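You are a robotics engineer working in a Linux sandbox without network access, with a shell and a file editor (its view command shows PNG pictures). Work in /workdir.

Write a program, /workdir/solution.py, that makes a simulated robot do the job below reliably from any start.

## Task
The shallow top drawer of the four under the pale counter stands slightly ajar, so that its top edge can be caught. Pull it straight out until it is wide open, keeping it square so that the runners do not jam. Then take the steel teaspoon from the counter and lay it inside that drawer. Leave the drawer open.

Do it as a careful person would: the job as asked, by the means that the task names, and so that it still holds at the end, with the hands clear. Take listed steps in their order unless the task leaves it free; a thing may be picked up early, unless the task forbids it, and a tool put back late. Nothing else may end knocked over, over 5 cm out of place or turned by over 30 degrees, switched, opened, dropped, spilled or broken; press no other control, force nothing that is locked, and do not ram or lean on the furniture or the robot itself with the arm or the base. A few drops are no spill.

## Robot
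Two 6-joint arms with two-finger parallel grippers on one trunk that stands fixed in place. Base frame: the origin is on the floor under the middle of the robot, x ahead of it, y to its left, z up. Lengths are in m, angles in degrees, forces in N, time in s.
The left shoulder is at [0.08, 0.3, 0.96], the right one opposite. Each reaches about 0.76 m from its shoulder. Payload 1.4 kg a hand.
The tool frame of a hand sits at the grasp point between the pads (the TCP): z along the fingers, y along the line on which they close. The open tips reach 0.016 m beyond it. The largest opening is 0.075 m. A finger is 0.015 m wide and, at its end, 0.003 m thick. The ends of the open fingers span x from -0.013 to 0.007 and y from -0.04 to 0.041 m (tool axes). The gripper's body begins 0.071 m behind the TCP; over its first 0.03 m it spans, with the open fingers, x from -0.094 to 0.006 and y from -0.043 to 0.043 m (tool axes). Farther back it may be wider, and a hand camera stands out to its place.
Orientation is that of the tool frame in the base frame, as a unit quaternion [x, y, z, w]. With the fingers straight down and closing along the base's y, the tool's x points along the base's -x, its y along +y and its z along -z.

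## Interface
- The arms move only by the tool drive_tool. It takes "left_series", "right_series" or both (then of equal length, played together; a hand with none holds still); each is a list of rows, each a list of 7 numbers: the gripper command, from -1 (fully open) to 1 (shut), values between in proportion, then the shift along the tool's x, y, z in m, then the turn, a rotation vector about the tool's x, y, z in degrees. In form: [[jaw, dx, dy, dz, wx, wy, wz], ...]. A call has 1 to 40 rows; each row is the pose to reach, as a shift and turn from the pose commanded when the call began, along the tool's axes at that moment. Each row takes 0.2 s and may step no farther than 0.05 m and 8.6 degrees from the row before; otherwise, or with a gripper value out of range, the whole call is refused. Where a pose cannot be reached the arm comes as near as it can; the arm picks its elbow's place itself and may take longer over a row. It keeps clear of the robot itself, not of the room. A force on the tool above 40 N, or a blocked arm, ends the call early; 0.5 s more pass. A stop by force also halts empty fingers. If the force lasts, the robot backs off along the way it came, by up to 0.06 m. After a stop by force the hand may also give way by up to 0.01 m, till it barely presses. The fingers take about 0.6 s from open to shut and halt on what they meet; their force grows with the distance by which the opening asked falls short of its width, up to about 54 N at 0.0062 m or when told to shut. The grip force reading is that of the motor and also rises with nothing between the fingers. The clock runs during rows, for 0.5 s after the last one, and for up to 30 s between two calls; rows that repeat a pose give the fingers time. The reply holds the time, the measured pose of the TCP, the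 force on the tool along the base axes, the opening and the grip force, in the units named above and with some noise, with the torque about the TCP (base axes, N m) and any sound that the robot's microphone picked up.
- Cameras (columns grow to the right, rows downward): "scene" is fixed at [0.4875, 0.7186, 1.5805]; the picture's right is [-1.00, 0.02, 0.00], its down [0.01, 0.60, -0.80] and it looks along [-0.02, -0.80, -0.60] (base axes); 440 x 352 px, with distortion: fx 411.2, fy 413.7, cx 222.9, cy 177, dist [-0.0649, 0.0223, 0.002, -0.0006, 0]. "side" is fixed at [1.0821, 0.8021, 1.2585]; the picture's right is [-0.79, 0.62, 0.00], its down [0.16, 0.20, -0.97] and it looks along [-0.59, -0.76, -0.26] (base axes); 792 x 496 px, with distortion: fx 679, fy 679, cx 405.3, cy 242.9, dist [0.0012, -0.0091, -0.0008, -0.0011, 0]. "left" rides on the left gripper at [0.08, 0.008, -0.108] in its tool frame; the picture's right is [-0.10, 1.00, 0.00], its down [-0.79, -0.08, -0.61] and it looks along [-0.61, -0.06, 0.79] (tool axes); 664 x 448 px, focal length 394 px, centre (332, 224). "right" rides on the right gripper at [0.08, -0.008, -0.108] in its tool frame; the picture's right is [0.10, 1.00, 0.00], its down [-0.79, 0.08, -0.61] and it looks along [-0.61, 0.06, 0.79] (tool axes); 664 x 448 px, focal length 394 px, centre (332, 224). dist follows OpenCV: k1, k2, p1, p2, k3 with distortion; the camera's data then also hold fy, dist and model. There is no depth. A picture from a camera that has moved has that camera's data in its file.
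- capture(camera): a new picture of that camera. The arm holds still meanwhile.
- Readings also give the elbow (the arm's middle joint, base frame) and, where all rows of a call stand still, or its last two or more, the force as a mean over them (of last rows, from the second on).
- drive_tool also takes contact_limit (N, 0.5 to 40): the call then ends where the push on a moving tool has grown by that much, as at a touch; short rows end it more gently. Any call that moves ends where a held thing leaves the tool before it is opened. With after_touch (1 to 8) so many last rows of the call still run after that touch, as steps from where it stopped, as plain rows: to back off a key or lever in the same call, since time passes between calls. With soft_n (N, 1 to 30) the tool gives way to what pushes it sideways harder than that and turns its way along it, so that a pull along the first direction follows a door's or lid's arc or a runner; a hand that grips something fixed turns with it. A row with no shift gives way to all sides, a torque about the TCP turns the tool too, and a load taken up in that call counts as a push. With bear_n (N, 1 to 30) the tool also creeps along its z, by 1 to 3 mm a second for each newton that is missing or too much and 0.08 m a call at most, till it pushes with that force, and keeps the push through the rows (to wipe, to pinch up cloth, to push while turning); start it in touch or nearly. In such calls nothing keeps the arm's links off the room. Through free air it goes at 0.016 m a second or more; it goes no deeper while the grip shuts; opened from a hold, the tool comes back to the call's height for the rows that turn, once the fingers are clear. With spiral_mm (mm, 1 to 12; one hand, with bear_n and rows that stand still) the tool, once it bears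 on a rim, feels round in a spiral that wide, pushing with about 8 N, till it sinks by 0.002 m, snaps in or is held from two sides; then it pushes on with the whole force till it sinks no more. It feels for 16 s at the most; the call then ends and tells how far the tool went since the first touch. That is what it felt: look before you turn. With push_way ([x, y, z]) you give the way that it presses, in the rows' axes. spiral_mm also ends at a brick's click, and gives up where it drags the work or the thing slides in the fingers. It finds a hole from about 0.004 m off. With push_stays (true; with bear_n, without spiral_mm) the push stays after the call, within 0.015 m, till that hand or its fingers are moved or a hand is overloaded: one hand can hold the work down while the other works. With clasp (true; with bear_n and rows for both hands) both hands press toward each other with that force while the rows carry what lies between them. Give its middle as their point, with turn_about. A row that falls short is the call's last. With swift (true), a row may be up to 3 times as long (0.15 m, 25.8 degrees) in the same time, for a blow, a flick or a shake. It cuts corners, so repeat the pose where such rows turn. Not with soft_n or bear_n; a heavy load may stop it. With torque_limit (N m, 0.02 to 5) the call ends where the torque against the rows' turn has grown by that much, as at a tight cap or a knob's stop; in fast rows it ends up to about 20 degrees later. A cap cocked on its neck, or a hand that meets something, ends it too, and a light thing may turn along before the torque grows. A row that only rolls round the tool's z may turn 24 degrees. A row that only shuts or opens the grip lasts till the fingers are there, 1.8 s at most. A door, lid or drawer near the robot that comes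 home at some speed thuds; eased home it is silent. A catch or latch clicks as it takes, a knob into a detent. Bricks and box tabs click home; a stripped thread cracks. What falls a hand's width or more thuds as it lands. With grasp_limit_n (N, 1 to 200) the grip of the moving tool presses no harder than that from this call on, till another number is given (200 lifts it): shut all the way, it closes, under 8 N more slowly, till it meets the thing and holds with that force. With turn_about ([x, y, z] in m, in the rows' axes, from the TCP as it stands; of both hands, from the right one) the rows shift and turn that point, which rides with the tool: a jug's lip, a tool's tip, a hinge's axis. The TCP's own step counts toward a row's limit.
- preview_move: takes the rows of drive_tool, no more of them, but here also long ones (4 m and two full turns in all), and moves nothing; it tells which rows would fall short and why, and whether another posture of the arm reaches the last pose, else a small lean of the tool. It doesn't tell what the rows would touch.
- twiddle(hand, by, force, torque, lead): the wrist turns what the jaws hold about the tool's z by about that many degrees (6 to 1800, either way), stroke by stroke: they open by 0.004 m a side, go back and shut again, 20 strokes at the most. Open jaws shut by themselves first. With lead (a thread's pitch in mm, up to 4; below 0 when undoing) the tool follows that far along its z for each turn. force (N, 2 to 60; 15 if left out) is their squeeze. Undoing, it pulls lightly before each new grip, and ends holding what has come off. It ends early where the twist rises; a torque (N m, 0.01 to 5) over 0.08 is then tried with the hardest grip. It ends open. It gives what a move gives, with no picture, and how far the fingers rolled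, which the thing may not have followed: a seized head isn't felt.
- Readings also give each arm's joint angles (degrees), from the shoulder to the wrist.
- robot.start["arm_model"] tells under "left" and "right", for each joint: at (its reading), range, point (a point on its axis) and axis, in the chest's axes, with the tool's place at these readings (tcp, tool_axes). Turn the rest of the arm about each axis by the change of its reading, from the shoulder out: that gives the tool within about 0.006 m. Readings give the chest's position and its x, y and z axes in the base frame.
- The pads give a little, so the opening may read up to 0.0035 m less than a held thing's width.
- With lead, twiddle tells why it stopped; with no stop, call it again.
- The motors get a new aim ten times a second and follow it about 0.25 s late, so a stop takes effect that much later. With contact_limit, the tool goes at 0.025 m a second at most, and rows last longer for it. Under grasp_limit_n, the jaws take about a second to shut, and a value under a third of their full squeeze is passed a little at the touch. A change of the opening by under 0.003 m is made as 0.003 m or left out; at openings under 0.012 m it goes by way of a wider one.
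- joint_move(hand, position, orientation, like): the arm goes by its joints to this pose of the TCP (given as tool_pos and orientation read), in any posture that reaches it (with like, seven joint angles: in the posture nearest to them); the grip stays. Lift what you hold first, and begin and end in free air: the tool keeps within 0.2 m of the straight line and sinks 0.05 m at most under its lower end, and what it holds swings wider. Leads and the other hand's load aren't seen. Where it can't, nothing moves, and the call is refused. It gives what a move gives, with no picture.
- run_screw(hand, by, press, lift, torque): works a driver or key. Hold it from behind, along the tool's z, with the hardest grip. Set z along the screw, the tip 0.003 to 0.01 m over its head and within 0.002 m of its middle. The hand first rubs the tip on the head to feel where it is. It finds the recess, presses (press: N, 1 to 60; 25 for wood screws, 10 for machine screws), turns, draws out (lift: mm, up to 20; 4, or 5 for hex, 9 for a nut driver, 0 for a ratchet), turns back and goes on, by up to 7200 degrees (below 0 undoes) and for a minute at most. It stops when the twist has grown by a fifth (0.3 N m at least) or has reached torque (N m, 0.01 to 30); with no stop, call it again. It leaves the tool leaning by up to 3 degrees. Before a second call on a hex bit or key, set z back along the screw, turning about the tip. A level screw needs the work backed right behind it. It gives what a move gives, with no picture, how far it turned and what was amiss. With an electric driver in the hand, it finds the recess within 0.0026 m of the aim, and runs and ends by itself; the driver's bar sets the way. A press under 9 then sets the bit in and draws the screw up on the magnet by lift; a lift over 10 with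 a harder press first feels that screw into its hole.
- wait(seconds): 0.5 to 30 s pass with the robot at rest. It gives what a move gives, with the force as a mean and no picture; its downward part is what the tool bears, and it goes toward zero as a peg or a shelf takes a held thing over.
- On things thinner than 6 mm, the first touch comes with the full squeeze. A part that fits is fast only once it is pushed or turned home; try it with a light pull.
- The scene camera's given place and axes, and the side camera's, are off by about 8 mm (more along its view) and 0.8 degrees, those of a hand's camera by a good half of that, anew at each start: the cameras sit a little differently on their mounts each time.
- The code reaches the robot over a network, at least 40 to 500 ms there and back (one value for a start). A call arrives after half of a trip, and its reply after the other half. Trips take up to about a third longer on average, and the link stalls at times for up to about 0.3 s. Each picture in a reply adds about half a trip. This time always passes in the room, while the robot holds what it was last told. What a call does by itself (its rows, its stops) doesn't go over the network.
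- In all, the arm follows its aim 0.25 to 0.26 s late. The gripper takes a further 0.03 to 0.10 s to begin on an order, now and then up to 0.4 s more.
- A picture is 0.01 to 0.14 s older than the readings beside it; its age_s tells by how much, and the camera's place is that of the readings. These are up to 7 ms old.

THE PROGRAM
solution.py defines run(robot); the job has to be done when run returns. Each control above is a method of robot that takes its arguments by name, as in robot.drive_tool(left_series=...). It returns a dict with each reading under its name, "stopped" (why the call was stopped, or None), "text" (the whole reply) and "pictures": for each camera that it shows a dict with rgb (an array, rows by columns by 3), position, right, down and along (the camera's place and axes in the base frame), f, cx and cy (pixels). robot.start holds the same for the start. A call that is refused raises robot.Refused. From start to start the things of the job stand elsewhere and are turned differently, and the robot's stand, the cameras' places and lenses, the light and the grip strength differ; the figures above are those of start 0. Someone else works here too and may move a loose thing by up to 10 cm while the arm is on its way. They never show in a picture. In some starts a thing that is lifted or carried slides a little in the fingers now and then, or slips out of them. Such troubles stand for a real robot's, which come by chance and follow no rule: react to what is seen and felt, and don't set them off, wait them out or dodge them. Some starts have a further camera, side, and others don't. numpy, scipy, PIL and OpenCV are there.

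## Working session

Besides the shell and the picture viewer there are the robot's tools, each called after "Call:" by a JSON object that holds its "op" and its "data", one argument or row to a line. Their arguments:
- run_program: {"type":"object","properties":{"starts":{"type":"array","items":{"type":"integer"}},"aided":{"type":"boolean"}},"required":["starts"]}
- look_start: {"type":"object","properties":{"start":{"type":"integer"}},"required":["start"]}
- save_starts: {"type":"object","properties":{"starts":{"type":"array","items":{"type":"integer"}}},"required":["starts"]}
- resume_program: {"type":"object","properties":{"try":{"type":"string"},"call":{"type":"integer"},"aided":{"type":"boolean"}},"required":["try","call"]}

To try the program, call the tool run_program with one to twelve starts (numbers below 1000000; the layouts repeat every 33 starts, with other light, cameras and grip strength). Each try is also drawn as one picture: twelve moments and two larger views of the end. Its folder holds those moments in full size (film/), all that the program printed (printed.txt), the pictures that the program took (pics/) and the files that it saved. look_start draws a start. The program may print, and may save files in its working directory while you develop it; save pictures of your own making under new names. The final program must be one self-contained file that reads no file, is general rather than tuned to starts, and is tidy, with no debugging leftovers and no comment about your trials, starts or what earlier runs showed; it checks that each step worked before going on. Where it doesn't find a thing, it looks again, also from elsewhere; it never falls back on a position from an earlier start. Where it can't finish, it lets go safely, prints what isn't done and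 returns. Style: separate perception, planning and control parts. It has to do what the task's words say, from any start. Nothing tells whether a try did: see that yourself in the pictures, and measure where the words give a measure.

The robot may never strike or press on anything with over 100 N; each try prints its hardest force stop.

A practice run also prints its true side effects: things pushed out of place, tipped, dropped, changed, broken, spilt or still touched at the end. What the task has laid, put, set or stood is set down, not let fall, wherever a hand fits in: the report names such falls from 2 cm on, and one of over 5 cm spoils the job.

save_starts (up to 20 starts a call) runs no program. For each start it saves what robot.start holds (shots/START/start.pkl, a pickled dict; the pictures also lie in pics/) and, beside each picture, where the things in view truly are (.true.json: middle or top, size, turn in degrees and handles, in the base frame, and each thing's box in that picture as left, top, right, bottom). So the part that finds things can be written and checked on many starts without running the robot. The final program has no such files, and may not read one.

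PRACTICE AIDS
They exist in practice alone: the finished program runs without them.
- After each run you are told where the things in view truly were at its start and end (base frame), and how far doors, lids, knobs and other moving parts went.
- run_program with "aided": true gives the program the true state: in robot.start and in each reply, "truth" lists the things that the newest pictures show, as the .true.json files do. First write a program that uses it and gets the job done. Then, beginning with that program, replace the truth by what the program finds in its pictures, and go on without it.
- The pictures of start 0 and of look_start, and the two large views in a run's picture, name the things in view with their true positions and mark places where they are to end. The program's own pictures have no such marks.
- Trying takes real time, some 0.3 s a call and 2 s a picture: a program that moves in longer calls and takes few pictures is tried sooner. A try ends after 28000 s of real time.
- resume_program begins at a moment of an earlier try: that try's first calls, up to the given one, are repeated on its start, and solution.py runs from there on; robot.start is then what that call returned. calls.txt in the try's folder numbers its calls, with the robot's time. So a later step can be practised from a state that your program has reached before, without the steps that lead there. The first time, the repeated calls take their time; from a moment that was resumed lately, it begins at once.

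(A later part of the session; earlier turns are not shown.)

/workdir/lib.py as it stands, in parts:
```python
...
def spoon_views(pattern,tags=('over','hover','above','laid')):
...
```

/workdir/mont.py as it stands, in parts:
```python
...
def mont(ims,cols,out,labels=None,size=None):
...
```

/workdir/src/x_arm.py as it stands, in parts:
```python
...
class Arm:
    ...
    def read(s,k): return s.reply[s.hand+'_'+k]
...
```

```bash
cd /workdir && cat src/p_plan.py src/r_arm.py
```

```text
# ======================================================================
# Planning: poses and paths, all in the cabinet's frame
# ======================================================================

def lookout(yaw):
    """Joint angles that hold the hand high and near the shoulder, with its camera looking ahead and down.
    The yaw counts toward the other arm."""
    return np.array([yaw, -3.0, 86.0, 72.0, 90.0, 0.0])


def polyline(corners, count=12):
    return np.concatenate([np.linspace(a, b, count) for a, b in zip(corners, corners[1:])])


def shortfall(value, wanted):
    """0 where the value is as large as wanted, 1 where it is zero."""
    return np.maximum(1.0 - value / wanted, 0.0) ** 2


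def minimise(cost, mean, spread, rounds=10, tries=120):
    """Cross-entropy search; cost takes a stack of candidates."""
    rng, best = np.random.default_rng(0), mean[None]
    for _ in range(rounds):
        candidates = np.r_[best, mean + spread * rng.standard_normal((tries,) + mean.shape)]
        best = candidates[np.argsort(cost(candidates))[:tries // 10]]
        mean, spread = best.mean(0), 0.3 * spread + 0.7 * best.std(0)
    return best[0]


def pinching(stance):
    """The tool's pose for a stance (x, y, z, toward, tilt, bank): turned as by tool_axes, it pinches
    at that point of a level surface, with its fingertips just on it."""
    R = tool_axes(stance[..., 3], stance[..., 4], stance[..., 5])
    lowest = (R[..., 2, :] @ Gripper.fingertips(0.01)[:, :3].T).min(-1)
    return Pose(stance[..., :3] - (R @ Gripper.PINCH_POINT) * [1, 1, 0] - np.multiply.outer(lowest, UP), R)


def raised(stance, up, back=0.0):
    shift = up * UP - back * heading(stance[..., 3])
    return stance + np.concatenate([shift, np.zeros_like(shift)], -1)


class Planner:
    WIDE_OPEN = Cabinet.TRAVEL - 0.008
    BAR_OPENING, SPOON_OPENING, RELEASE_OPENING = 0.046, 0.05, 0.03
    HOVER, ABOVE = (0.06, 0.05), (0.035, 0.012)

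    def __init__(self, site):
        self.site, self.mugs = site, []

    def distance(self, points):
        """Signed distance from points to the nearest part of the cabinet or a mug."""
        x, z = self.site.opening, Cabinet.BAR_HEIGHTS[0]
        bar = [[x + Cabinet.FACE, -Cabinet.BAR_HALF, z - 0.006], [x + 0.006, Cabinet.BAR_HALF, z + 0.006]]
        gaps = [np.maximum(low - points, points - high) for low, high in np.r_[Cabinet.boxes(x), [bar]]]
        for mug in self.mugs:
            aside = np.linalg.norm(points[..., :2] - mug[:2], axis=-1) - Mug.RADIUS
            gaps.append(np.stack([aside, points[..., 2] - mug[2] - Mug.HEIGHT], -1))
        return np.min([np.linalg.norm(gap.clip(0), axis=-1) + gap.max(-1).clip(max=0) for gap in gaps], 0)

    def clearance(self, tools, spheres):
        return (self.distance(tools.to_world(spheres[:, :3])) - spheres[:, 3]).min(-1)

    def slack(self, hand, *tools):
        return np.min([self.site.joints(hand, tool)[1] for tool in tools], 0)

    def route(self, hand, start, goal):
        """A path of joint angles that keeps clear of the room, by way of higher postures where needed."""
        spheres = np.r_[Gripper.spheres(Gripper.WIDEST), Gripper.fingertips(Gripper.WIDEST)]
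        best = (np.inf, None)
        for first, last in zip(*grid([0.0, 0.2, 0.5, 1.0], [0.0, 0.2, 0.5, 1.0])):
            path = polyline([start, start + first * (lookout(start[0]) - start),
                             goal + last * (lookout(goal[0]) - goal), goal])
            room = self.clearance(self.site.tool(hand, path), spheres)
            wanted = min(room[0], room[-1], 0.04)
            cost = 200 * (wanted - room.min()) + first + last
            if room.min() > min(wanted, 0.01) - 0.004 and cost < best[0]:
                best = (cost, path)
        return best[1]

    def pull(self):
        """The hand and its grasp on the middle of the bar with which one straight pull opens the drawer."""
        roll, swing, pitch = grid([-90.0, 90.0], np.arange(-35.0, 36.0, 5.0), np.arange(10.0, 46.0, 2.5))
        R = turn([0, -1, 0], pitch) @ turn(UP, swing) @ tool_axes(180.0, 90.0, roll=roll)
        grasps = Pose([self.site.opening, 0.0, Cabinet.BAR_HEIGHTS[0]], R).backed_off(-0.003)
        stroke = [grasps.shifted([x, 0, 0]) for x in np.linspace(0, self.WIDE_OPEN - self.site.opening, 10)]
        options = []
        for hand in HANDS:
            slack = self.slack(hand, grasps.backed_off(0.09), *stroke, stroke[-1].backed_off(0.05))
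            cost = 10 * shortfall(slack, 20.0) + (swing / 30) ** 2 + ((pitch - 20) / 20) ** 2
            options.append((np.where(slack > -3, cost, np.inf).min(), hand, grasps[cost.argmin()]))
        cost, hand, grasp = min(options, key=lambda option: option[0])
        return (hand, grasp) if cost < np.inf else None

    def viewpoint(self, hand, target, distance, facing=None):
        """Joint angles that show a point from about this far, in the free picture above the fingers."""
        aside, tilt, away = grid(np.arange(-60.0, 61.0, 5.0), np.arange(10.0, 46.0, 2.5), np.arange(0.8, 1.5, 0.1))
        toward = azimuth(target - self.site.shoulder(hand)) + aside
        R = tool_axes(toward, tilt)
        sight = unit([-0.38, 0.0, 0.92])
        tools = Pose(target, R) @ Pose(Gripper.LENS + np.outer(away * distance, sight)).inverse()
        q, slack = self.site.joints(hand, tools)
        room = self.clearance(tools, np.r_[Gripper.spheres(Gripper.WIDEST), Gripper.fingertips(Gripper.WIDEST)])
        high_enough = (tools.p[:, 2] > Cabinet.TOP + Mug.HEIGHT + 0.04) | (tools.p[:, 0] > 0.08)
        askew = aside if facing is None else wrap(toward - facing)
        cost = (askew / 30) ** 2 + (tilt / 25) ** 2 + ((away - 1) / 0.3) ** 2 + shortfall(slack, 8.0)
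        cost[(slack < 0) | (room < 0.04) | ~high_enough] = np.inf
        return q[cost.argmin()] if cost.min() < np.inf else None

    def pick(self, spoon):
        """The hand and stance that best pinch the spoon's handle, or None.
        The closing fingers turn a spoon straight that lies askew between them."""
        along, aside, tilt = grid([0.0, -0.015, -0.03], np.arange(-70.0, 71.0, 5.0), np.arange(10.0, 66.0, 2.5))
        points = spoon.to_world(np.outer(along, [1, 0, 0]))
        options = []
        for hand in HANDS:
            toward = azimuth(points - self.site.shoulder(hand)) + aside
            askew = np.abs(wrap(2 * (toward - azimuth(spoon.R[:, 0])))) / 2
            stances = np.c_[points, toward, tilt, np.zeros(len(tilt))]
            slack = self.slack(hand, *(pinching(raised(stances, *by)) for by in ((0, 0), self.ABOVE, self.HOVER)))
            room = self.clearance(pinching(stances), Gripper.spheres(self.SPOON_OPENING))
            cost = ((askew / 25) ** 2 + (aside / 50) ** 2 + ((tilt - 28) / 15) ** 2 + (along / 0.03) ** 2
                    + 4 * shortfall(slack, 12.0) + 10 * shortfall(room, 0.018))
            cost[(slack < 0) | (room < 0.0) | (askew > 60)] = np.inf
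            options.append((cost.min(), hand, stances[cost.argmin()]))
        cost, hand, stance = min(options, key=lambda option: option[0])
        return (hand, stance) if cost < np.inf else None

    def place(self, hand, picked):
        """The stance that lays the picked spoon on the drawer's floor, away from its walls, or None."""
        front = self.site.opening + Cabinet.INNER_FRONT
        x, y, aside, tilt, bank = grid(np.arange(0.1, front, 0.04), np.arange(-0.15, 0.16, 0.015),
                                       np.arange(-60.0, 61.0, 15.0), np.arange(15.0, 46.0, 5.0), [-15.0, 0.0, 15.0])
        points = np.c_[x, y, np.full(len(x), Cabinet.FLOOR)]
        toward = picked[3] + wrap(azimuth(points - self.site.shoulder(hand)) + aside - picked[3])
        stances = np.c_[points, toward, tilt, bank]
        ends = np.abs(heading(toward)) * (Spoon.LENGTH / 2 + 0.02)
        margin = np.min([x - ends[:, 0], front - x - ends[:, 0], Cabinet.INNER_HALF - np.abs(y) - ends[:, 1]], 0)
        slack = self.slack(hand, pinching(stances), pinching(raised(stances, 0.06)))
        possible = (slack > 0) & (margin > 0)
        room = np.zeros(len(x))
        room[possible] = self.clearance(pinching(stances[possible]), Gripper.spheres(self.RELEASE_OPENING))
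        cost = (4 * shortfall(slack, 10.0) + 20 * shortfall(room, 0.025) + 3 * shortfall(margin, 0.05)
                + ((tilt - picked[4]) / 12) ** 2 + ((toward - picked[3]) / 70) ** 2 + (bank / 20) ** 2 + (x / 0.4) ** 2)
        cost[room <= 0.0] = np.inf
        return stances[cost.argmin()] if cost.min() < np.inf else None

    def carry(self, hand, picked, placed):
        """A low path of joint angles from above the one stance to above the other, which keeps the spoon
        over the counter or the drawer where the arm's reach allows."""
        start, end = raised(picked, *self.ABOVE), raised(placed, 0.04)
        spoon = picked[:3] + np.outer(np.linspace(-0.09, 0.09, 5), heading(picked[3]))
        spheres = np.r_[Gripper.spheres(0.0), np.c_[pinching(picked).to_local(spoon), np.full(len(spoon), 0.005)]]

        def stances(vias):
            return polyline([np.broadcast_to(start, vias[:, 0].shape), *vias.swapaxes(0, 1), end], 7)

        def cost(vias):
            path = stances(vias)
            tools = pinching(path.reshape(-1, 6))
            slack = self.slack(hand, tools).reshape(path.shape[:2])
            room = self.clearance(tools, spheres).reshape(path.shape[:2])
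            steps = np.diff(path, axis=0)
            lengths = np.linalg.norm(steps[..., :3], axis=-1)
            x, y, z = np.moveaxis(path[1:, :, :3], -1, 0)
            overhang = np.minimum(x + 0.035, np.abs(y) - Cabinet.INNER_HALF + 0.05).clip(0)
            return ((3 + 40 * (z - Cabinet.TOP).clip(0) + 400 * overhang) * lengths).sum(0) \
                + np.abs(steps[..., 3:] / [60, 20, 20]).sum((0, 2)) \
                + 4 * shortfall(slack, 6.0).max(0) + 15 * shortfall(room, 0.028).max(0)

        vias = np.linspace(start, end, 5)[1:-1]
        vias[:2, 2] = start[2]
        vias = minimise(cost, vias, np.array([0.05, 0.05, 0.03, 12.0, 6.0, 4.0]), rounds=14)
        return self.site.joints(hand, pinching(stances(vias[None])[:, 0]))[0]


# ======================================================================
# Control
# ======================================================================

class Stuck(Exception):
    """A step of the job cannot be done."""


class Arm:
    """Moves one arm along paths of joint angles and takes its pictures."""

    ROW_TURN, MOST_ROWS = 6.0, 40

    def __init__(self, robot, readings, site, hand):
        self.robot, self.readings, self.site, self.hand = robot, readings, site, hand
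        self.kinematics, self.jaw = site.kinematics[hand], -1.0
        picture = Picture(robot.start["pictures"][hand])
        self.camera = HandCamera(picture, self.read_pose)
        self.camera.calibrate(picture, self.opening)
        self.camera_settled = False

    @property
    def opening(self):
        return self.readings[self.hand + "_opening"]

    @property
    def read_pose(self):
        return Pose(self.readings[self.hand + "_tool_pos"],
                    Rotation.from_quat(self.readings[self.hand + "_orientation"]).as_matrix())

    @property
    def joints(self):
        return self.kinematics.inverse(self.read_pose)[0]

    @property
    def pose(self):
        return self.site.tool(self.hand, self.joints)

    def look(self):
        picture = Picture(self.robot.capture(camera=self.hand)["pictures"][self.hand])
        if not self.camera_settled:
            self.camera.calibrate(picture, self.opening)
            self.camera_settled = self.camera.share > 0
        self.camera.mask(picture, self.opening)
        q = self.kinematics.inverse(picture.camera @ self.camera.nominal.inverse())[0]
        return View(self.hand, picture, q, self.camera.mount)

    def send(self, shifts, turns, **options):
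        """One call of rows. Returns whether it ran to its end."""
        rows = np.c_[np.full(len(shifts), self.jaw), shifts, turns].tolist()
        reply = self.robot.drive_tool(**{self.hand + "_series": rows}, **options)
        self.readings.update(reply)
        return not reply["stopped"]

    def follow(self, path, pace=0.03, **options):
        """Drives from where the arm stands through a dense path of joint angles, `pace` metres to a row.
        Returns whether nothing stopped it."""
        path = np.r_[[self.joints], path]
        poses = self.kinematics.forward(path)
        steps = poses[:-1].way_to(poses[1:])
        rows = np.maximum(np.linalg.norm(steps[:, :3], axis=1) / pace,
                          np.degrees(np.linalg.norm(steps[:, 3:], axis=1)) / self.ROW_TURN)
        rows = np.r_[0.0, np.cumsum(rows + 1e-6)]
        at = np.linspace(0, rows[-1], int(np.ceil(rows[-1])) + 1)
        poses = self.kinematics.forward(np.stack([np.interp(at, rows, angles) for angles in path.T], 1))
        for first in range(0, len(at) - 1, self.MOST_ROWS):
            moves = poses[first].inverse() @ poses[first + 1:first + 1 + self.MOST_ROWS]
            if not self.send(moves.p, Rotation.from_matrix(moves.R).as_rotvec(degrees=True), **options):
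                return False
        return True

    def move(self, goal, pace=0.02, **options):
        """Drives straight to a true pose."""
        return self.follow(self.site.joints(self.hand, self.pose.line_to(goal))[0], pace, **options)

    def settle(self, goal, within=0.003, pace=0.02):
        """Drives straight to a true pose and makes up for what the soft joints fall short by."""
        for _ in range(3):
            if not self.move(goal, pace):
                return False
            if np.linalg.norm(self.pose.p - goal.p) < within:
                break
        return True

    def grip(self, opening, **options):
        self.jaw = float(np.clip(1 - 2 * opening / Gripper.WIDEST, -1, 1))
        self.send(np.zeros((1, 3)), np.zeros((1, 3)), **options)
```

```bash
cd /workdir && cat src/s_job.py src/y_dev.py e5.py mk.sh lib.py
```

```text
class Job:
    OPEN_ENOUGH = 0.92 * Cabinet.TRAVEL

    def __init__(self, robot):
        self.robot, readings = robot, dict(robot.start)
        chest = Pose(readings["chest position"], Rotation.from_matrix(np.transpose(readings["chest axes"])).as_matrix())
        self.site = Site({hand: Kinematics(readings["arm_model"][hand], chest) for hand in HANDS})
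        self.planner = Planner(self.site)
        self.arms = {hand: Arm(robot, readings, self.site, hand) for hand in HANDS}

    def travel(self, arm, goal):
        path = self.planner.route(arm.hand, arm.joints, goal)
        return path is not None and arm.follow(path)

    def park(self, arm):
        return self.travel(arm, lookout(-25.0))

    def look(self, arm):
        view = arm.look()
        view.sighting = self.site.observe(view)
        return view

    def find_cabinet(self):
        """Raises both hands and turns each in turn until its camera shows the drawers."""
        for arm in self.arms.values():
            lift = arm.read_pose.line_to(arm.read_pose.shifted(0.08 * UP))
            path = arm.kinematics.inverse(lift)[0]
            arm.follow(np.r_[path, polyline([path[-1], lookout(0.0)])])
        for arm in self.arms.values():
            for yaw in (30.0, 5.0, 55.0, -25.0, -55.0):
                arm.follow(polyline([arm.joints, lookout(yaw)]))
                view = arm.look()
                seen = search_cabinet(view, arm.kinematics.forward(view.joints))
                if seen is not None:
                    self.site.begin(seen)
                    self.park(arm)
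                    return
            arm.follow(polyline([arm.joints, lookout(-25.0)]))
        raise Stuck("the drawers were not found")

    def calibrate_arms(self):
        """Shows each arm the handles, which tells how its readings err."""
        for arm in self.arms.values():
            for target, distance in (([0.0, 0.0, 0.72], 0.55), ([0.05, 0.0, 0.8], 0.35)):
                goal = self.planner.viewpoint(arm.hand, np.array(target), distance, facing=180.0)
                if goal is not None and self.travel(arm, goal):
                    self.look(arm)
            self.park(arm)

    def open_drawer(self):
        for _ in range(4):
            if self.site.opening > self.OPEN_ENOUGH:
                return
            plan = self.planner.pull()
            if plan is None:
                raise Stuck("the drawer's handle is out of reach")
            self.pull_drawer(self.arms[plan[0]], plan[1].R)
        if self.site.opening < self.OPEN_ENOUGH:
            raise Stuck("the drawer did not come wide open")

    def pull_drawer(self, arm, R):
        def on_bar():
            return Pose([self.site.opening, 0.0, Cabinet.BAR_HEIGHTS[0]], R).backed_off(-0.003)

        arm.grip(Planner.BAR_OPENING)
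        if not self.travel(arm, self.site.joints(arm.hand, on_bar().backed_off(0.09))[0]):
            return
        self.look(arm)
        arm.settle(on_bar().backed_off(0.04))
        self.look(arm)
        if arm.settle(on_bar(), 0.005, pace=0.01):
            arm.grip(0.0)
            start = arm.pose
            if 0.005 < arm.opening < 0.02:
                arm.move(start.shifted([Planner.WIDE_OPEN - self.site.opening, 0, 0]), pace=0.012, soft_n=6)
            self.site.drawer_moved(arm.pose.p[0] - start.p[0], 0.02)
            arm.grip(Planner.BAR_OPENING)
        arm.move(arm.pose.backed_off(0.05), pace=0.015)
        self.look(arm)
        self.park(arm)


import pickle,time
np.set_printoptions(precision=4,suppress=True,linewidth=170)
LOG=[];TRUTH={};VERBOSE=[True]
def note(*a):
    print(*a)
class Spy:
    def __init__(s,robot): s.robot,s.start,s.Refused=robot,robot.start,robot.Refused; s.job=None; s.take(robot.start)
    def take(s,r):
        for t in r.get('truth') or []: TRUTH[t['name']]=t
    def capture(s,camera):
        r=s.robot.capture(camera=camera); s.take(r); s.last=r
        if camera in HANDS: s.pending=r
        return r
    def drive_tool(s,**kw):
        r=s.robot.drive_tool(**kw); s.take(r)
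        h='left' if 'left_series' in kw else 'right';rows=kw[h+'_series']
        extra={k:v for k,v in r.items() if not(k.startswith(('left_','right_','chest')) or k in('text','t','truth','pictures','stopped') or 'joints allow' in k)}
        if VERBOSE[0] or r['stopped'] or extra:
            P=s.job.arms[h].kinematics.inverse(Pose(r[h+'_tool_pos'],Rotation.from_quat(r[h+'_orientation']).as_matrix()))[0]
            note(' ',h[0],'t',r['t'],'n',len(rows),'at',s.job.site.tool(h,P).p.round(4),'q',P.round(),'F',r[h+'_ft_force'],'op',r[h+'_opening'],r[h+'_grasp_force'],r['stopped'] or '',extra or '')
        return r
    def __getattr__(s,k): return getattr(s.robot,k)
_look=Arm.look
def look(arm):
    v=_look(arm);r=arm.robot.pending
    LOG.append(dict(hand=arm.hand,pic=r['pictures'][arm.hand],truth=r.get('truth'),q=v.joints,opening=arm.opening,mount=(v.mount.p,v.mount.R),x=arm.site.x.copy(),P=arm.site.covariance.copy(),tag=TAG[0]))
    return v
TAG=['']
Arm.look=look
_obs=Site.observe
def observe(site,view):
    before=site.tool(view.hand,view.joints);seen=_obs(site,view)
    if seen is None: note('  look',len(LOG)-1,'none')
    else:
        w=before.way_to(seen.tool);note('  look',len(LOG)-1,TAG[0],'innov',(w[:3]*1e3).round(1),np.degrees(w[3:]).round(1),'share',round(seen.share,2),seen.count,'open',round(site.opening,4))
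    LOG[-1].update(x=site.x.copy(),P=site.covariance.copy())
    return seen
Site.observe=observe
def save():
    with open('log.pkl','wb') as f: pickle.dump(LOG,f)
def true_frame(robot):
    t=[t for t in robot.start['truth'] if t['name']=='top tea counter drawer'][0]
    return Pose((np.array(t['handles'][0])-heading(135.)*t['now'])*[1,1,0],turn(UP,135))
def run(robot):
    robot=Spy(robot);C=true_frame(robot)
    job=robot.job=Job(robot);P=job.planner;site=job.site;S=[]
    def spoon():
        t=TRUTH['teaspoon'];return C.inverse()@Pose(np.array(t['centre'])*[1,1,0]+UP*(.91 if t['centre'][2]>.88 else Cabinet.FLOOR),turn(UP,t['yaw']))
    def say(*a): S.append(' '.join(str(x) for x in a));note(*a)
    def tr():
        t=TRUTH['teaspoon'];return C.to_local(t['centre']).round(3),wrap(t['yaw']-135),t['tilt'],t['foot_top_z']
    try:
        VERBOSE[0]=False
        job.find_cabinet();TAG[0]='cal';job.calibrate_arms();TAG[0]='pull';job.open_drawer()
        say('opening',site.opening.round(4),TRUTH['top tea counter drawer']['now'])
        arm=job.arms['right'];TAG[0]='over'
        for x,y in ((-.08,.42),(-.2,.25),(-.08,.15)):
            q=P.viewpoint('right',np.array([x,y,.91]),.38)
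            if q is not None and job.travel(arm,q): job.look(arm)
        if 'mug' in TRUTH: P.mugs=[C.to_local(TRUTH['mug']['centre'])*[1,1,0]+UP*.91]
        VERBOSE[0]=True
        for attempt in range(2):
          TAG[0]='hover'
          for k in range(4):
            sp=spoon();pick=P.pick(sp)
            say('spoon',sp.p.round(3),azimuth(sp.R[:,0]).round(),'r',np.linalg.norm((sp.p-site.shoulder('right'))[:2]).round(3),pick and pick[1][3:5].round(),pick and (abs(wrap(2*(pick[1][3]-azimuth(sp.R[:,0]))))/2).round())
            if pick is None: return
            arm,st=job.arms[pick[0]],pick[1]
            arm.grip(P.SPOON_OPENING)
            job.travel(arm,site.joints(arm.hand,pinching(raised(st,*P.HOVER)))[0]);job.look(arm);robot.capture('scene')
            if np.linalg.norm(spoon().p-sp.p)>.005: continue
            arm.settle(pinching(raised(st,*P.ABOVE)));TAG[0]='above';job.look(arm)
            if np.linalg.norm(spoon().p-sp.p)<.005: break
          TAG[0]='grasp';note('goal',pinching(st).p)
          arm.settle(pinching(raised(st,-.002)),pace=.008);job.look(arm)
          arm.grip(0);job.look(arm);say('gripped',arm.opening,*tr())
          TAG[0]='held';arm.settle(pinching(raised(st,*P.ABOVE)),.008,pace=.008);job.look(arm);say('lifted',arm.opening,*tr())
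          if arm.opening<.001: continue
          pl=P.place(arm.hand,st);say('place',pl.round(3))
          ok=arm.follow(P.carry(arm.hand,st,pl),pace=.02);job.look(arm);say('carried',ok,arm.opening,*tr())
          if arm.opening<.001: robot.capture('scene');arm.move(arm.pose.shifted(UP*.05));continue
          arm.settle(pinching(raised(pl,.02)),.005);arm.settle(pinching(raised(pl,-.002)),pace=.006);job.look(arm);say('down',arm.opening,*tr())
          if 'side' in robot.start['pictures']: robot.capture('side')
          arm.grip(P.RELEASE_OPENING);TAG[0]='laid';arm.move(pinching(raised(pl,.06)));job.look(arm);say('laid',*tr())
          q=P.viewpoint(arm.hand,pl[:3],.35)
          if q is not None and job.travel(arm,q): job.look(arm)
          break
        job.park(arm)
    finally:
        save();print(' '*1500);print('\n'.join(S))
#!/bin/bash
cat src/[a-w]_*.py src/y_dev.py $1 > solution.py; python -m py_compile solution.py
import glob
for f in sorted(glob.glob('src/[a-w]_*.py'))+['dbg.py']: exec(compile(open(f).read(),f,'exec'))
def true_things(s):
    T={}
    for f in glob.glob(f'shots/{s%33}/pics/*.true.json'):
        for t in json.load(open(f))['things']: T[t['name']]=t
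    return T
def true_cabinet(s):
    return Pose((np.array(true_things(s)['top tea counter drawer']['handles'][0])-heading(135.)*.05)*[1,1,0],turn(UP,135))
def load_run(run):
    s=int(run.rstrip('/').split('start')[-1]);d=start(s%33)
    K={h:Kinematics(d['arm_model'][h],Pose(d['chest position'])) for h in HANDS}
    return s,pickle.load(open(run+'/log.pkl','rb')),Site(K)
def view_of(l,site=None):
    p=Picture(l['pic']);c=HandCamera(p,Pose());c.mount=Pose(*l['mount']);c.mask(p,l['opening'])
    if site: site.x,site.covariance=l['x'].copy(),l['P'].copy()
    return View(l['hand'],p,l['q'],c.mount)
def spoon_views(pattern,tags=('over','hover','above','laid')):
    for run in sorted(glob.glob(pattern)):
        s,L,site=load_run(run);C=true_cabinet(s);last=None
        for i,l in enumerate(L):
            t=[t for t in l['truth'] if t['name']=='teaspoon']
            if t: last=t[0]
            if l['tag'] in tags:
                v=view_of(l,site);cam=site.camera(v)
                sp=None
                if last:
                    c=C.to_local(last['centre']);sp=Pose([c[0],c[1],.91 if c[2]>.88 else Cabinet.FLOOR],turn(UP,last['yaw']-135))
                yield (dict(run=run,s=s,i=i,tag=l['tag'],view=v,cam=cam,spoon=sp,listed=bool(t),tilt=last and last['tilt'],opening=site.opening,truth=l['truth'],C=C))
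```

```bash
cd /workdir && cat t20.py; echo ------; cat t22.py; echo ------; cat t13.py; echo -----; cat t14.py; echo ----; cat dbg.py showlog.py mont.py; ls runs runs/*
```

```text
exec(open('lib.py').read())
V=spoon_views(sys.argv[1],('over','hover','above','laid','cal'));R=[]
def feats(p,cam,sp,ref):
    f=Fit(p,Spoon.outline(),lambda P,xs:(cam.inverse()@sp@Pose().nudged(xs)).to_world(P),[.004,.004,.002,.05,.02,.04]).search((5,3,2),400).refine((3,2,2))
    here,n=f.normals(f.x);e=f.evidence(here,n,3);bowl=f.outline.part=='bowl';vis=f.visible;O=f.outline
    m=lambda a,k:a[k].sum()/max(k.sum(),4)
    def at(P):
        px=p.project(f.place(P,f.x));return p.sample(p.log,px[None])[0],p.shows(px),px
    rim=heading(np.arange(0,360,15.));ins=Spoon.BOWL+np.concatenate([rim*Spoon.BOWL_RADII*k for k in(.3,.55,.8)])
    I,ok,pin=at(ins);g=I[ok].mean(1) if ok.sum()>8 else np.zeros(9)
    con=np.percentile(g,92)-np.percentile(g,8)
    ring=O.points*[1,1,.5]+unit(O.outward)*.018;Q,okr,pr=at(ring)
    if okr.sum()<8: okr[:]=True
    dev=(Q-ref);grey=dev.mean(1);chroma=np.abs(dev-grey[:,None]).mean(1)
    med=np.median(Q[okr],0);spread=np.median(np.abs(Q[okr]-med).mean(1))
    sm=cv2.GaussianBlur(p.log.mean(2),(0,0),1.2);gl=np.minimum(cv2.morphologyEx(sm,cv2.MORPH_GRADIENT,np.ones((3,3))),.15)
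    go=m(p.sample(gl,pr[None])[0],okr);gi=m(p.sample(gl,pin[None])[0],ok)
    # ridge along handle
    t=np.linspace(-.064,.018,14);w,z=(np.interp(t,Spoon.HANDLE[:,0],Spoon.HANDLE[:,k]) for k in(1,2))
    prof=[at(np.c_[t,a*w+b,z]) for a,b in((-1,-.004),(-.8,0),(-.4,0),(0,0),(.4,0),(.8,0),(1,.004))];okh=prof[0][1]&prof[-1][1];Pf=np.array([a[0] for a in prof])
    ridge=np.minimum(np.abs(Pf[1:-1]-Pf[0]).mean(2),np.abs(Pf[1:-1]-Pf[-1]).mean(2)).max(0);step=np.abs(Pf[0]-Pf[-1]).mean(1)
    bch=(I[ok].mean(0)-med) if ok.sum()>8 else np.zeros(3)
    secs=[np.arange(0,6),np.arange(6,12),np.arange(12,18),np.arange(18,24),np.arange(24,31),np.arange(31,39),np.arange(39,46),np.arange(46,54)]
    se=np.sort([e[k][vis[k]].mean() for k in secs if vis[k].sum()>2]+[1,1]);low=se[:2].mean()
    e2=f.evidence(here,n,1);sharp=m(e2,vis)
    cross=m(f.evidence(here,n[:,::-1]*[1,-1],3),vis&~bowl)
    # does the handle go on past its ends?
    ext=Outline([Outline.line([a,s*.004,z],[b,s*.004,z],4,[0,s,0]) for a,b,z in((-.078,-.095,.004),) for s in(-1,1)]);g=Fit(p,ext,f.place,f.spread);goes=g.evidence(*g.normals(f.x),5).mean()
    return sp@Pose().nudged(f.x),[vis.mean(),f.share('bowl'),f.share('handle'),m(e,bowl&vis),m(e,~bowl&vis),min(con,.8),np.median(grey[okr]).clip(max=0),np.median(chroma[okr]),spread,go,gi,m(np.minimum(ridge,.2),okh),m(np.minimum(step,.3),okh),bch[2]-bch[0],low,sharp,cross,goes,vis[bowl].mean()],f
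for k,d in enumerate(V):
    p,cam,sp=d['view'].picture,d['cam'],d['spoon'];t0=time.time()
    cs=spoon_candidates(p,cam,d['opening']);t1=time.time();rank=None
    pl=resting_places(cam,p,d['opening'],.02)
    if not len(pl): continue
    ref=np.median(p.sample(p.log,p.project(cam.to_local(pl))[None])[0],0)
    for j,c in enumerate(cs):
        q,F,f=feats(p,cam,c,ref);err=np.linalg.norm(q.p-sp.p);dy=abs(wrap(azimuth(q.R[:,0])-azimuth(sp.R[:,0])))
        lab=1 if err<.012 and dy<8 else 0 if err>.04 or dy>30 else -1
        if lab==1 and rank is None: rank=j
        R.append([k,d['s'],d['i'],lab,err,dy,*F,*q.p,azimuth(q.R[:,0])])
pickle.dump(np.array(R),open('R.pkl','wb'))
------
import pickle,numpy as np,sys
np.set_printoptions(precision=2,suppress=True,linewidth=200)
R=pickle.load(open('R.pkl','rb'));F=R[:,6:25];lab=R[:,3]
N='vis shB shH eB eH con grey chroma spread go gi ridge step blue low sharp cross goes visB'.split();print(N)
ok=(lab>=0)&(F[:,0]>.7)&(F[:,-1]>.7)
for l in (1,0)*(len(sys.argv)<2): print(l,(ok&(lab==l)).sum());print(np.percentile(F[ok&(lab==l)],[0,5,25,50,75,95,100],axis=0))
use=[N.index(n) for n in sys.argv[1].split()] if len(sys.argv)>1 else list(range(1,18));k=len(use)
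X=np.c_[F[ok][:,use],np.ones(ok.sum())];y=lab[ok];sd=X.std(0);sd[-1]=1;Z=X/sd;w=np.zeros(k+1)
for _ in range(40):
    p=1/(1+np.exp(-Z@w));lam=np.r_[[1.]*k,1e-6];w+=np.linalg.solve((Z.T*(p*(1-p)))@Z+np.diag(lam),Z.T@(y-p)-lam*w)
print({N[u]:(round(float(a),2),round(float(b),1)) for u,a,b in zip(use,w,w/sd)},w[-1]);s=Z@w
print('pos',np.sort(s[y==1])[:12]);print('neg',np.sort(s[y==0])[::-1][:12])
if len(sys.argv)>1: sys.exit()
for i in np.argsort(-s*(y==0)+1e3*(y==1))[:5]: print(R[ok][i][1:-1],s[i].round(1))
for i in np.argsort(s+1e3*(y==0))[:5]: print(R[ok][i][1:-1],s[i].round(1))
------
exec(open('lib.py').read())
s,L,site=load_run(sys.argv[1]);ims=[]
for i in eval(sys.argv[2]):
    v=view_of(L[i]);site.x,site.covariance=L[i-1]['x'],L[i-1]['P']
    H=site.jacobian(v.hand,v.joints);T=site.tool(v.hand,v.joints)
    seen=Sighting(v,T,site.opening,H@site.covariance@H.T+site.UNMODELLED);w=T.way_to(seen.tool)
    print(i,(w[:3]*1e3).round(1),np.degrees(w[3:]).round(1),round(seen.share,2),seen.count,L[i]['mount'][0])
    ims.append(draw(seen.fit))
mont(ims,min(3,len(ims)),'v/a.png')
-----
exec(open('lib.py').read())
def true_site(s):
    d=start(s);K={h:Kinematics(d['arm_model'][h],Pose(d['chest position'])) for h in HANDS}
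    site=Site(K);C=true_cabinet(s);site.x[:4]=*C.p[:2],135,.46
    return site,C
if __name__=='__main__':
  for s in eval(sys.argv[1]):
    site,C=true_site(s);P=Planner(site);T=true_things(s)
    if 'mug' in T: P.mugs=[C.to_local(T['mug']['centre'])*[1,1,0]+UP*.91]
    t=T['teaspoon'];sp=C.inverse()@Pose(np.array(t['centre'])*[1,1,0]+UP*.91,turn(UP,t['yaw']))
    t0=time.time();pk=P.pick(sp)
    if pk is None: print(s,'no pick');continue
    h,st=pk;pl=P.place(h,st);t1=time.time()
    if pl is None: print(s,'no place');continue
    q=P.carry(h,st,pl);t2=time.time();tools=site.tool(h,q)
    print(s,'pick',st.round(3),'skew',abs(wrap(2*(st[3]-azimuth(sp.R[:,0])))/2).round(),'place',pl.round(3),'slack',site.kinematics[h].slack(q).min().round(1),'room',P.clearance(tools,Gripper.spheres(0)).min().round(3),round(t1-t0,1),round(t2-t1,1))
    print('     ',tools.p[::7].round(3).tolist(),np.degrees(np.arccos(-tools.R[::7,2,2])).round())
----
import pickle,json,glob,time,os,sys
from mont import mont
np.set_printoptions(precision=4,suppress=True,linewidth=170)
def draw(fit,k=1,gain=None,im=None):
    p=fit.picture
    if im is None:
        g=gain or 110/np.median(p.rgb)
        im=cv2.resize(np.clip(p.rgb[...,::-1]*g,0,255).astype(np.uint8),None,fx=k,fy=k,interpolation=cv2.INTER_CUBIC)
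    for q,m,v in zip(fit.pixels(fit.x),fit.matched,fit.visible):
        if v: cv2.circle(im,(int((q[0]+.5)*k*4-2),int((q[1]+.5)*k*4-2)),5,(0,255,0) if m else (0,0,255),-1,cv2.LINE_AA,2)
    return im
def start(s): return pickle.load(open(f'shots/{s}/start.pkl','rb'))
def toolpose(d,h): return Pose(d[h+'_tool_pos'],Rotation.from_quat(d[h+'_orientation']).as_matrix())
import pickle,sys
from mont import *
L=pickle.load(open(sys.argv[1]+'/log.pkl','rb'))
idx=eval(sys.argv[2]) if len(sys.argv)>2 else range(len(L))
cols=int(sys.argv[3]) if len(sys.argv)>3 else 3
k=float(sys.argv[4]) if len(sys.argv)>4 else 1
print([(i,l['tag']) for i,l in enumerate(L)])
mont([L[i]['pic']['rgb'][...,::-1] for i in idx],cols,'v/a.png',[f"{i} {L[i]['tag']}" for i in idx],size=(int(664*k),int(448*k)))
import cv2,numpy as np,sys
def mont(ims,cols,out,labels=None,size=None):
    if size: ims=[cv2.resize(i,size,interpolation=cv2.INTER_AREA if i.shape[1]>size[0] else cv2.INTER_CUBIC) for i in ims]
    h=max(i.shape[0] for i in ims);w=max(i.shape[1] for i in ims)
    rows=(len(ims)+cols-1)//cols
    M=np.zeros((rows*h,cols*w,3),np.uint8)
    for k,i in enumerate(ims):
        i=i.copy()
        if i.ndim==2: i=cv2.cvtColor(i,cv2.COLOR_GRAY2BGR)
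        if labels: cv2.putText(i,str(labels[k]),(4,16),0,0.55,(0,255,255),2)
        M[k//cols*h:k//cols*h+i.shape[0],k%cols*w:k%cols*w+i.shape[1]]=i
    cv2.imwrite(out,M)
runs:
003_start0
004_start0
005_start12
005_start31
005_start5
006_start7
007_start0
007_start21
007_start24
007_start30
008_start39
008_start45
008_start47
008_start49
008_start56
008_start64

runs/003_start0:
calls.txt
film
film.png
log.pkl
pics
printed.txt
solution.py

runs/004_start0:
calls.txt
film
film.png
log.pkl
pics
printed.txt
solution.py

runs/005_start12:
calls.txt
film
film.png
log.pkl
pics
printed.txt
solution.py

runs/005_start31:
calls.txt
film
film.png
log.pkl
pics
printed.txt
solution.py

runs/005_start5:
calls.txt
film
film.png
log.pkl
pics
printed.txt
solution.py

runs/006_start7:
calls.txt
film
film.png
log.pkl
pics
printed.txt
solution.py

runs/007_start0:
calls.txt
film
film.png
log.pkl
pics
printed.txt
solution.py

runs/007_start21:
calls.txt
film
film.png
log.pkl
pics
printed.txt
solution.py

runs/007_start24:
calls.txt
film
film.png
log.pkl
pics
printed.txt
solution.py

runs/007_start30:
calls.txt
film
film.png
log.pkl
pics
printed.txt
solution.py

runs/008_start39:
calls.txt
film
film.png
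log.pkl
pics
printed.txt
solution.py

runs/008_start45:
calls.txt
film
film.png
log.pkl
pics
printed.txt
solution.py

runs/008_start47:
calls.txt
film
film.png
log.pkl
pics
printed.txt
solution.py

runs/008_start49:
calls.txt
film
film.png
log.pkl
pics
printed.txt
solution.py

runs/008_start56:
calls.txt
film
film.png
log.pkl
pics
printed.txt
solution.py

runs/008_start64:
calls.txt
film
film.png
log.pkl
pics
printed.txt
solution.py
```

View /workdir/start0/pics/000_side.png

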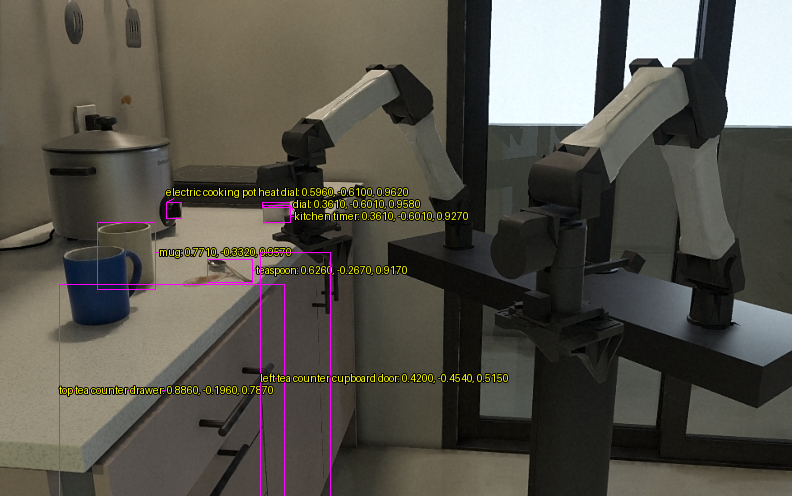

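```bash
cd /workdir && cat > t23.py <<'E'
exec(open('lib.py').read())
ims=[];lab=[]
for d in spoon_views('runs/00[78]*',('over',)):
    if d['s'] in eval(sys.argv[1]):
        p=d['view'].picture;ims.append(np.uint8(np.clip(p.rgb[...,::-1],0,255)));lab.append(f"{d['s']} {d['i']}")
mont(ims,3,'v/a.png',lab,size=(498,336))
E
python t23.py "(0,21,39,45)"; python t13.py runs/008_start47 "[2,3,5,6,7,8]"; cp v/a.png v/b.png;  python t23.py "(0,21,39,45)"
```

```text
2 [-1.6  0.2 -1.5] [ 0.2 -0.1 -0. ] 0.94 183 [ 0.0838  0.0093 -0.1121]
3 [-4.4  3.6 -4.6] [3.  0.5 3.1] 0.93 170 [ 0.0823 -0.0083 -0.1142]
5 [-3.3  1.  -2.1] [ 0.3 -0.2  0.1] 0.92 95 [ 0.0838  0.0093 -0.1121]
6 [-0.6  0.1 -1.3] [ 0.1 -0.   0.1] 0.89 85 [ 0.0838  0.0093 -0.1121]
7 [-0.3  1.1  0.9] [-0.1  0.2  0.1] 0.17 26 [ 0.0838  0.0093 -0.1121]
8 [3.2 2.1 5. ] [-1.2  0.4 -0.2] 0.85 88 [ 0.0823 -0.0083 -0.1142]
```

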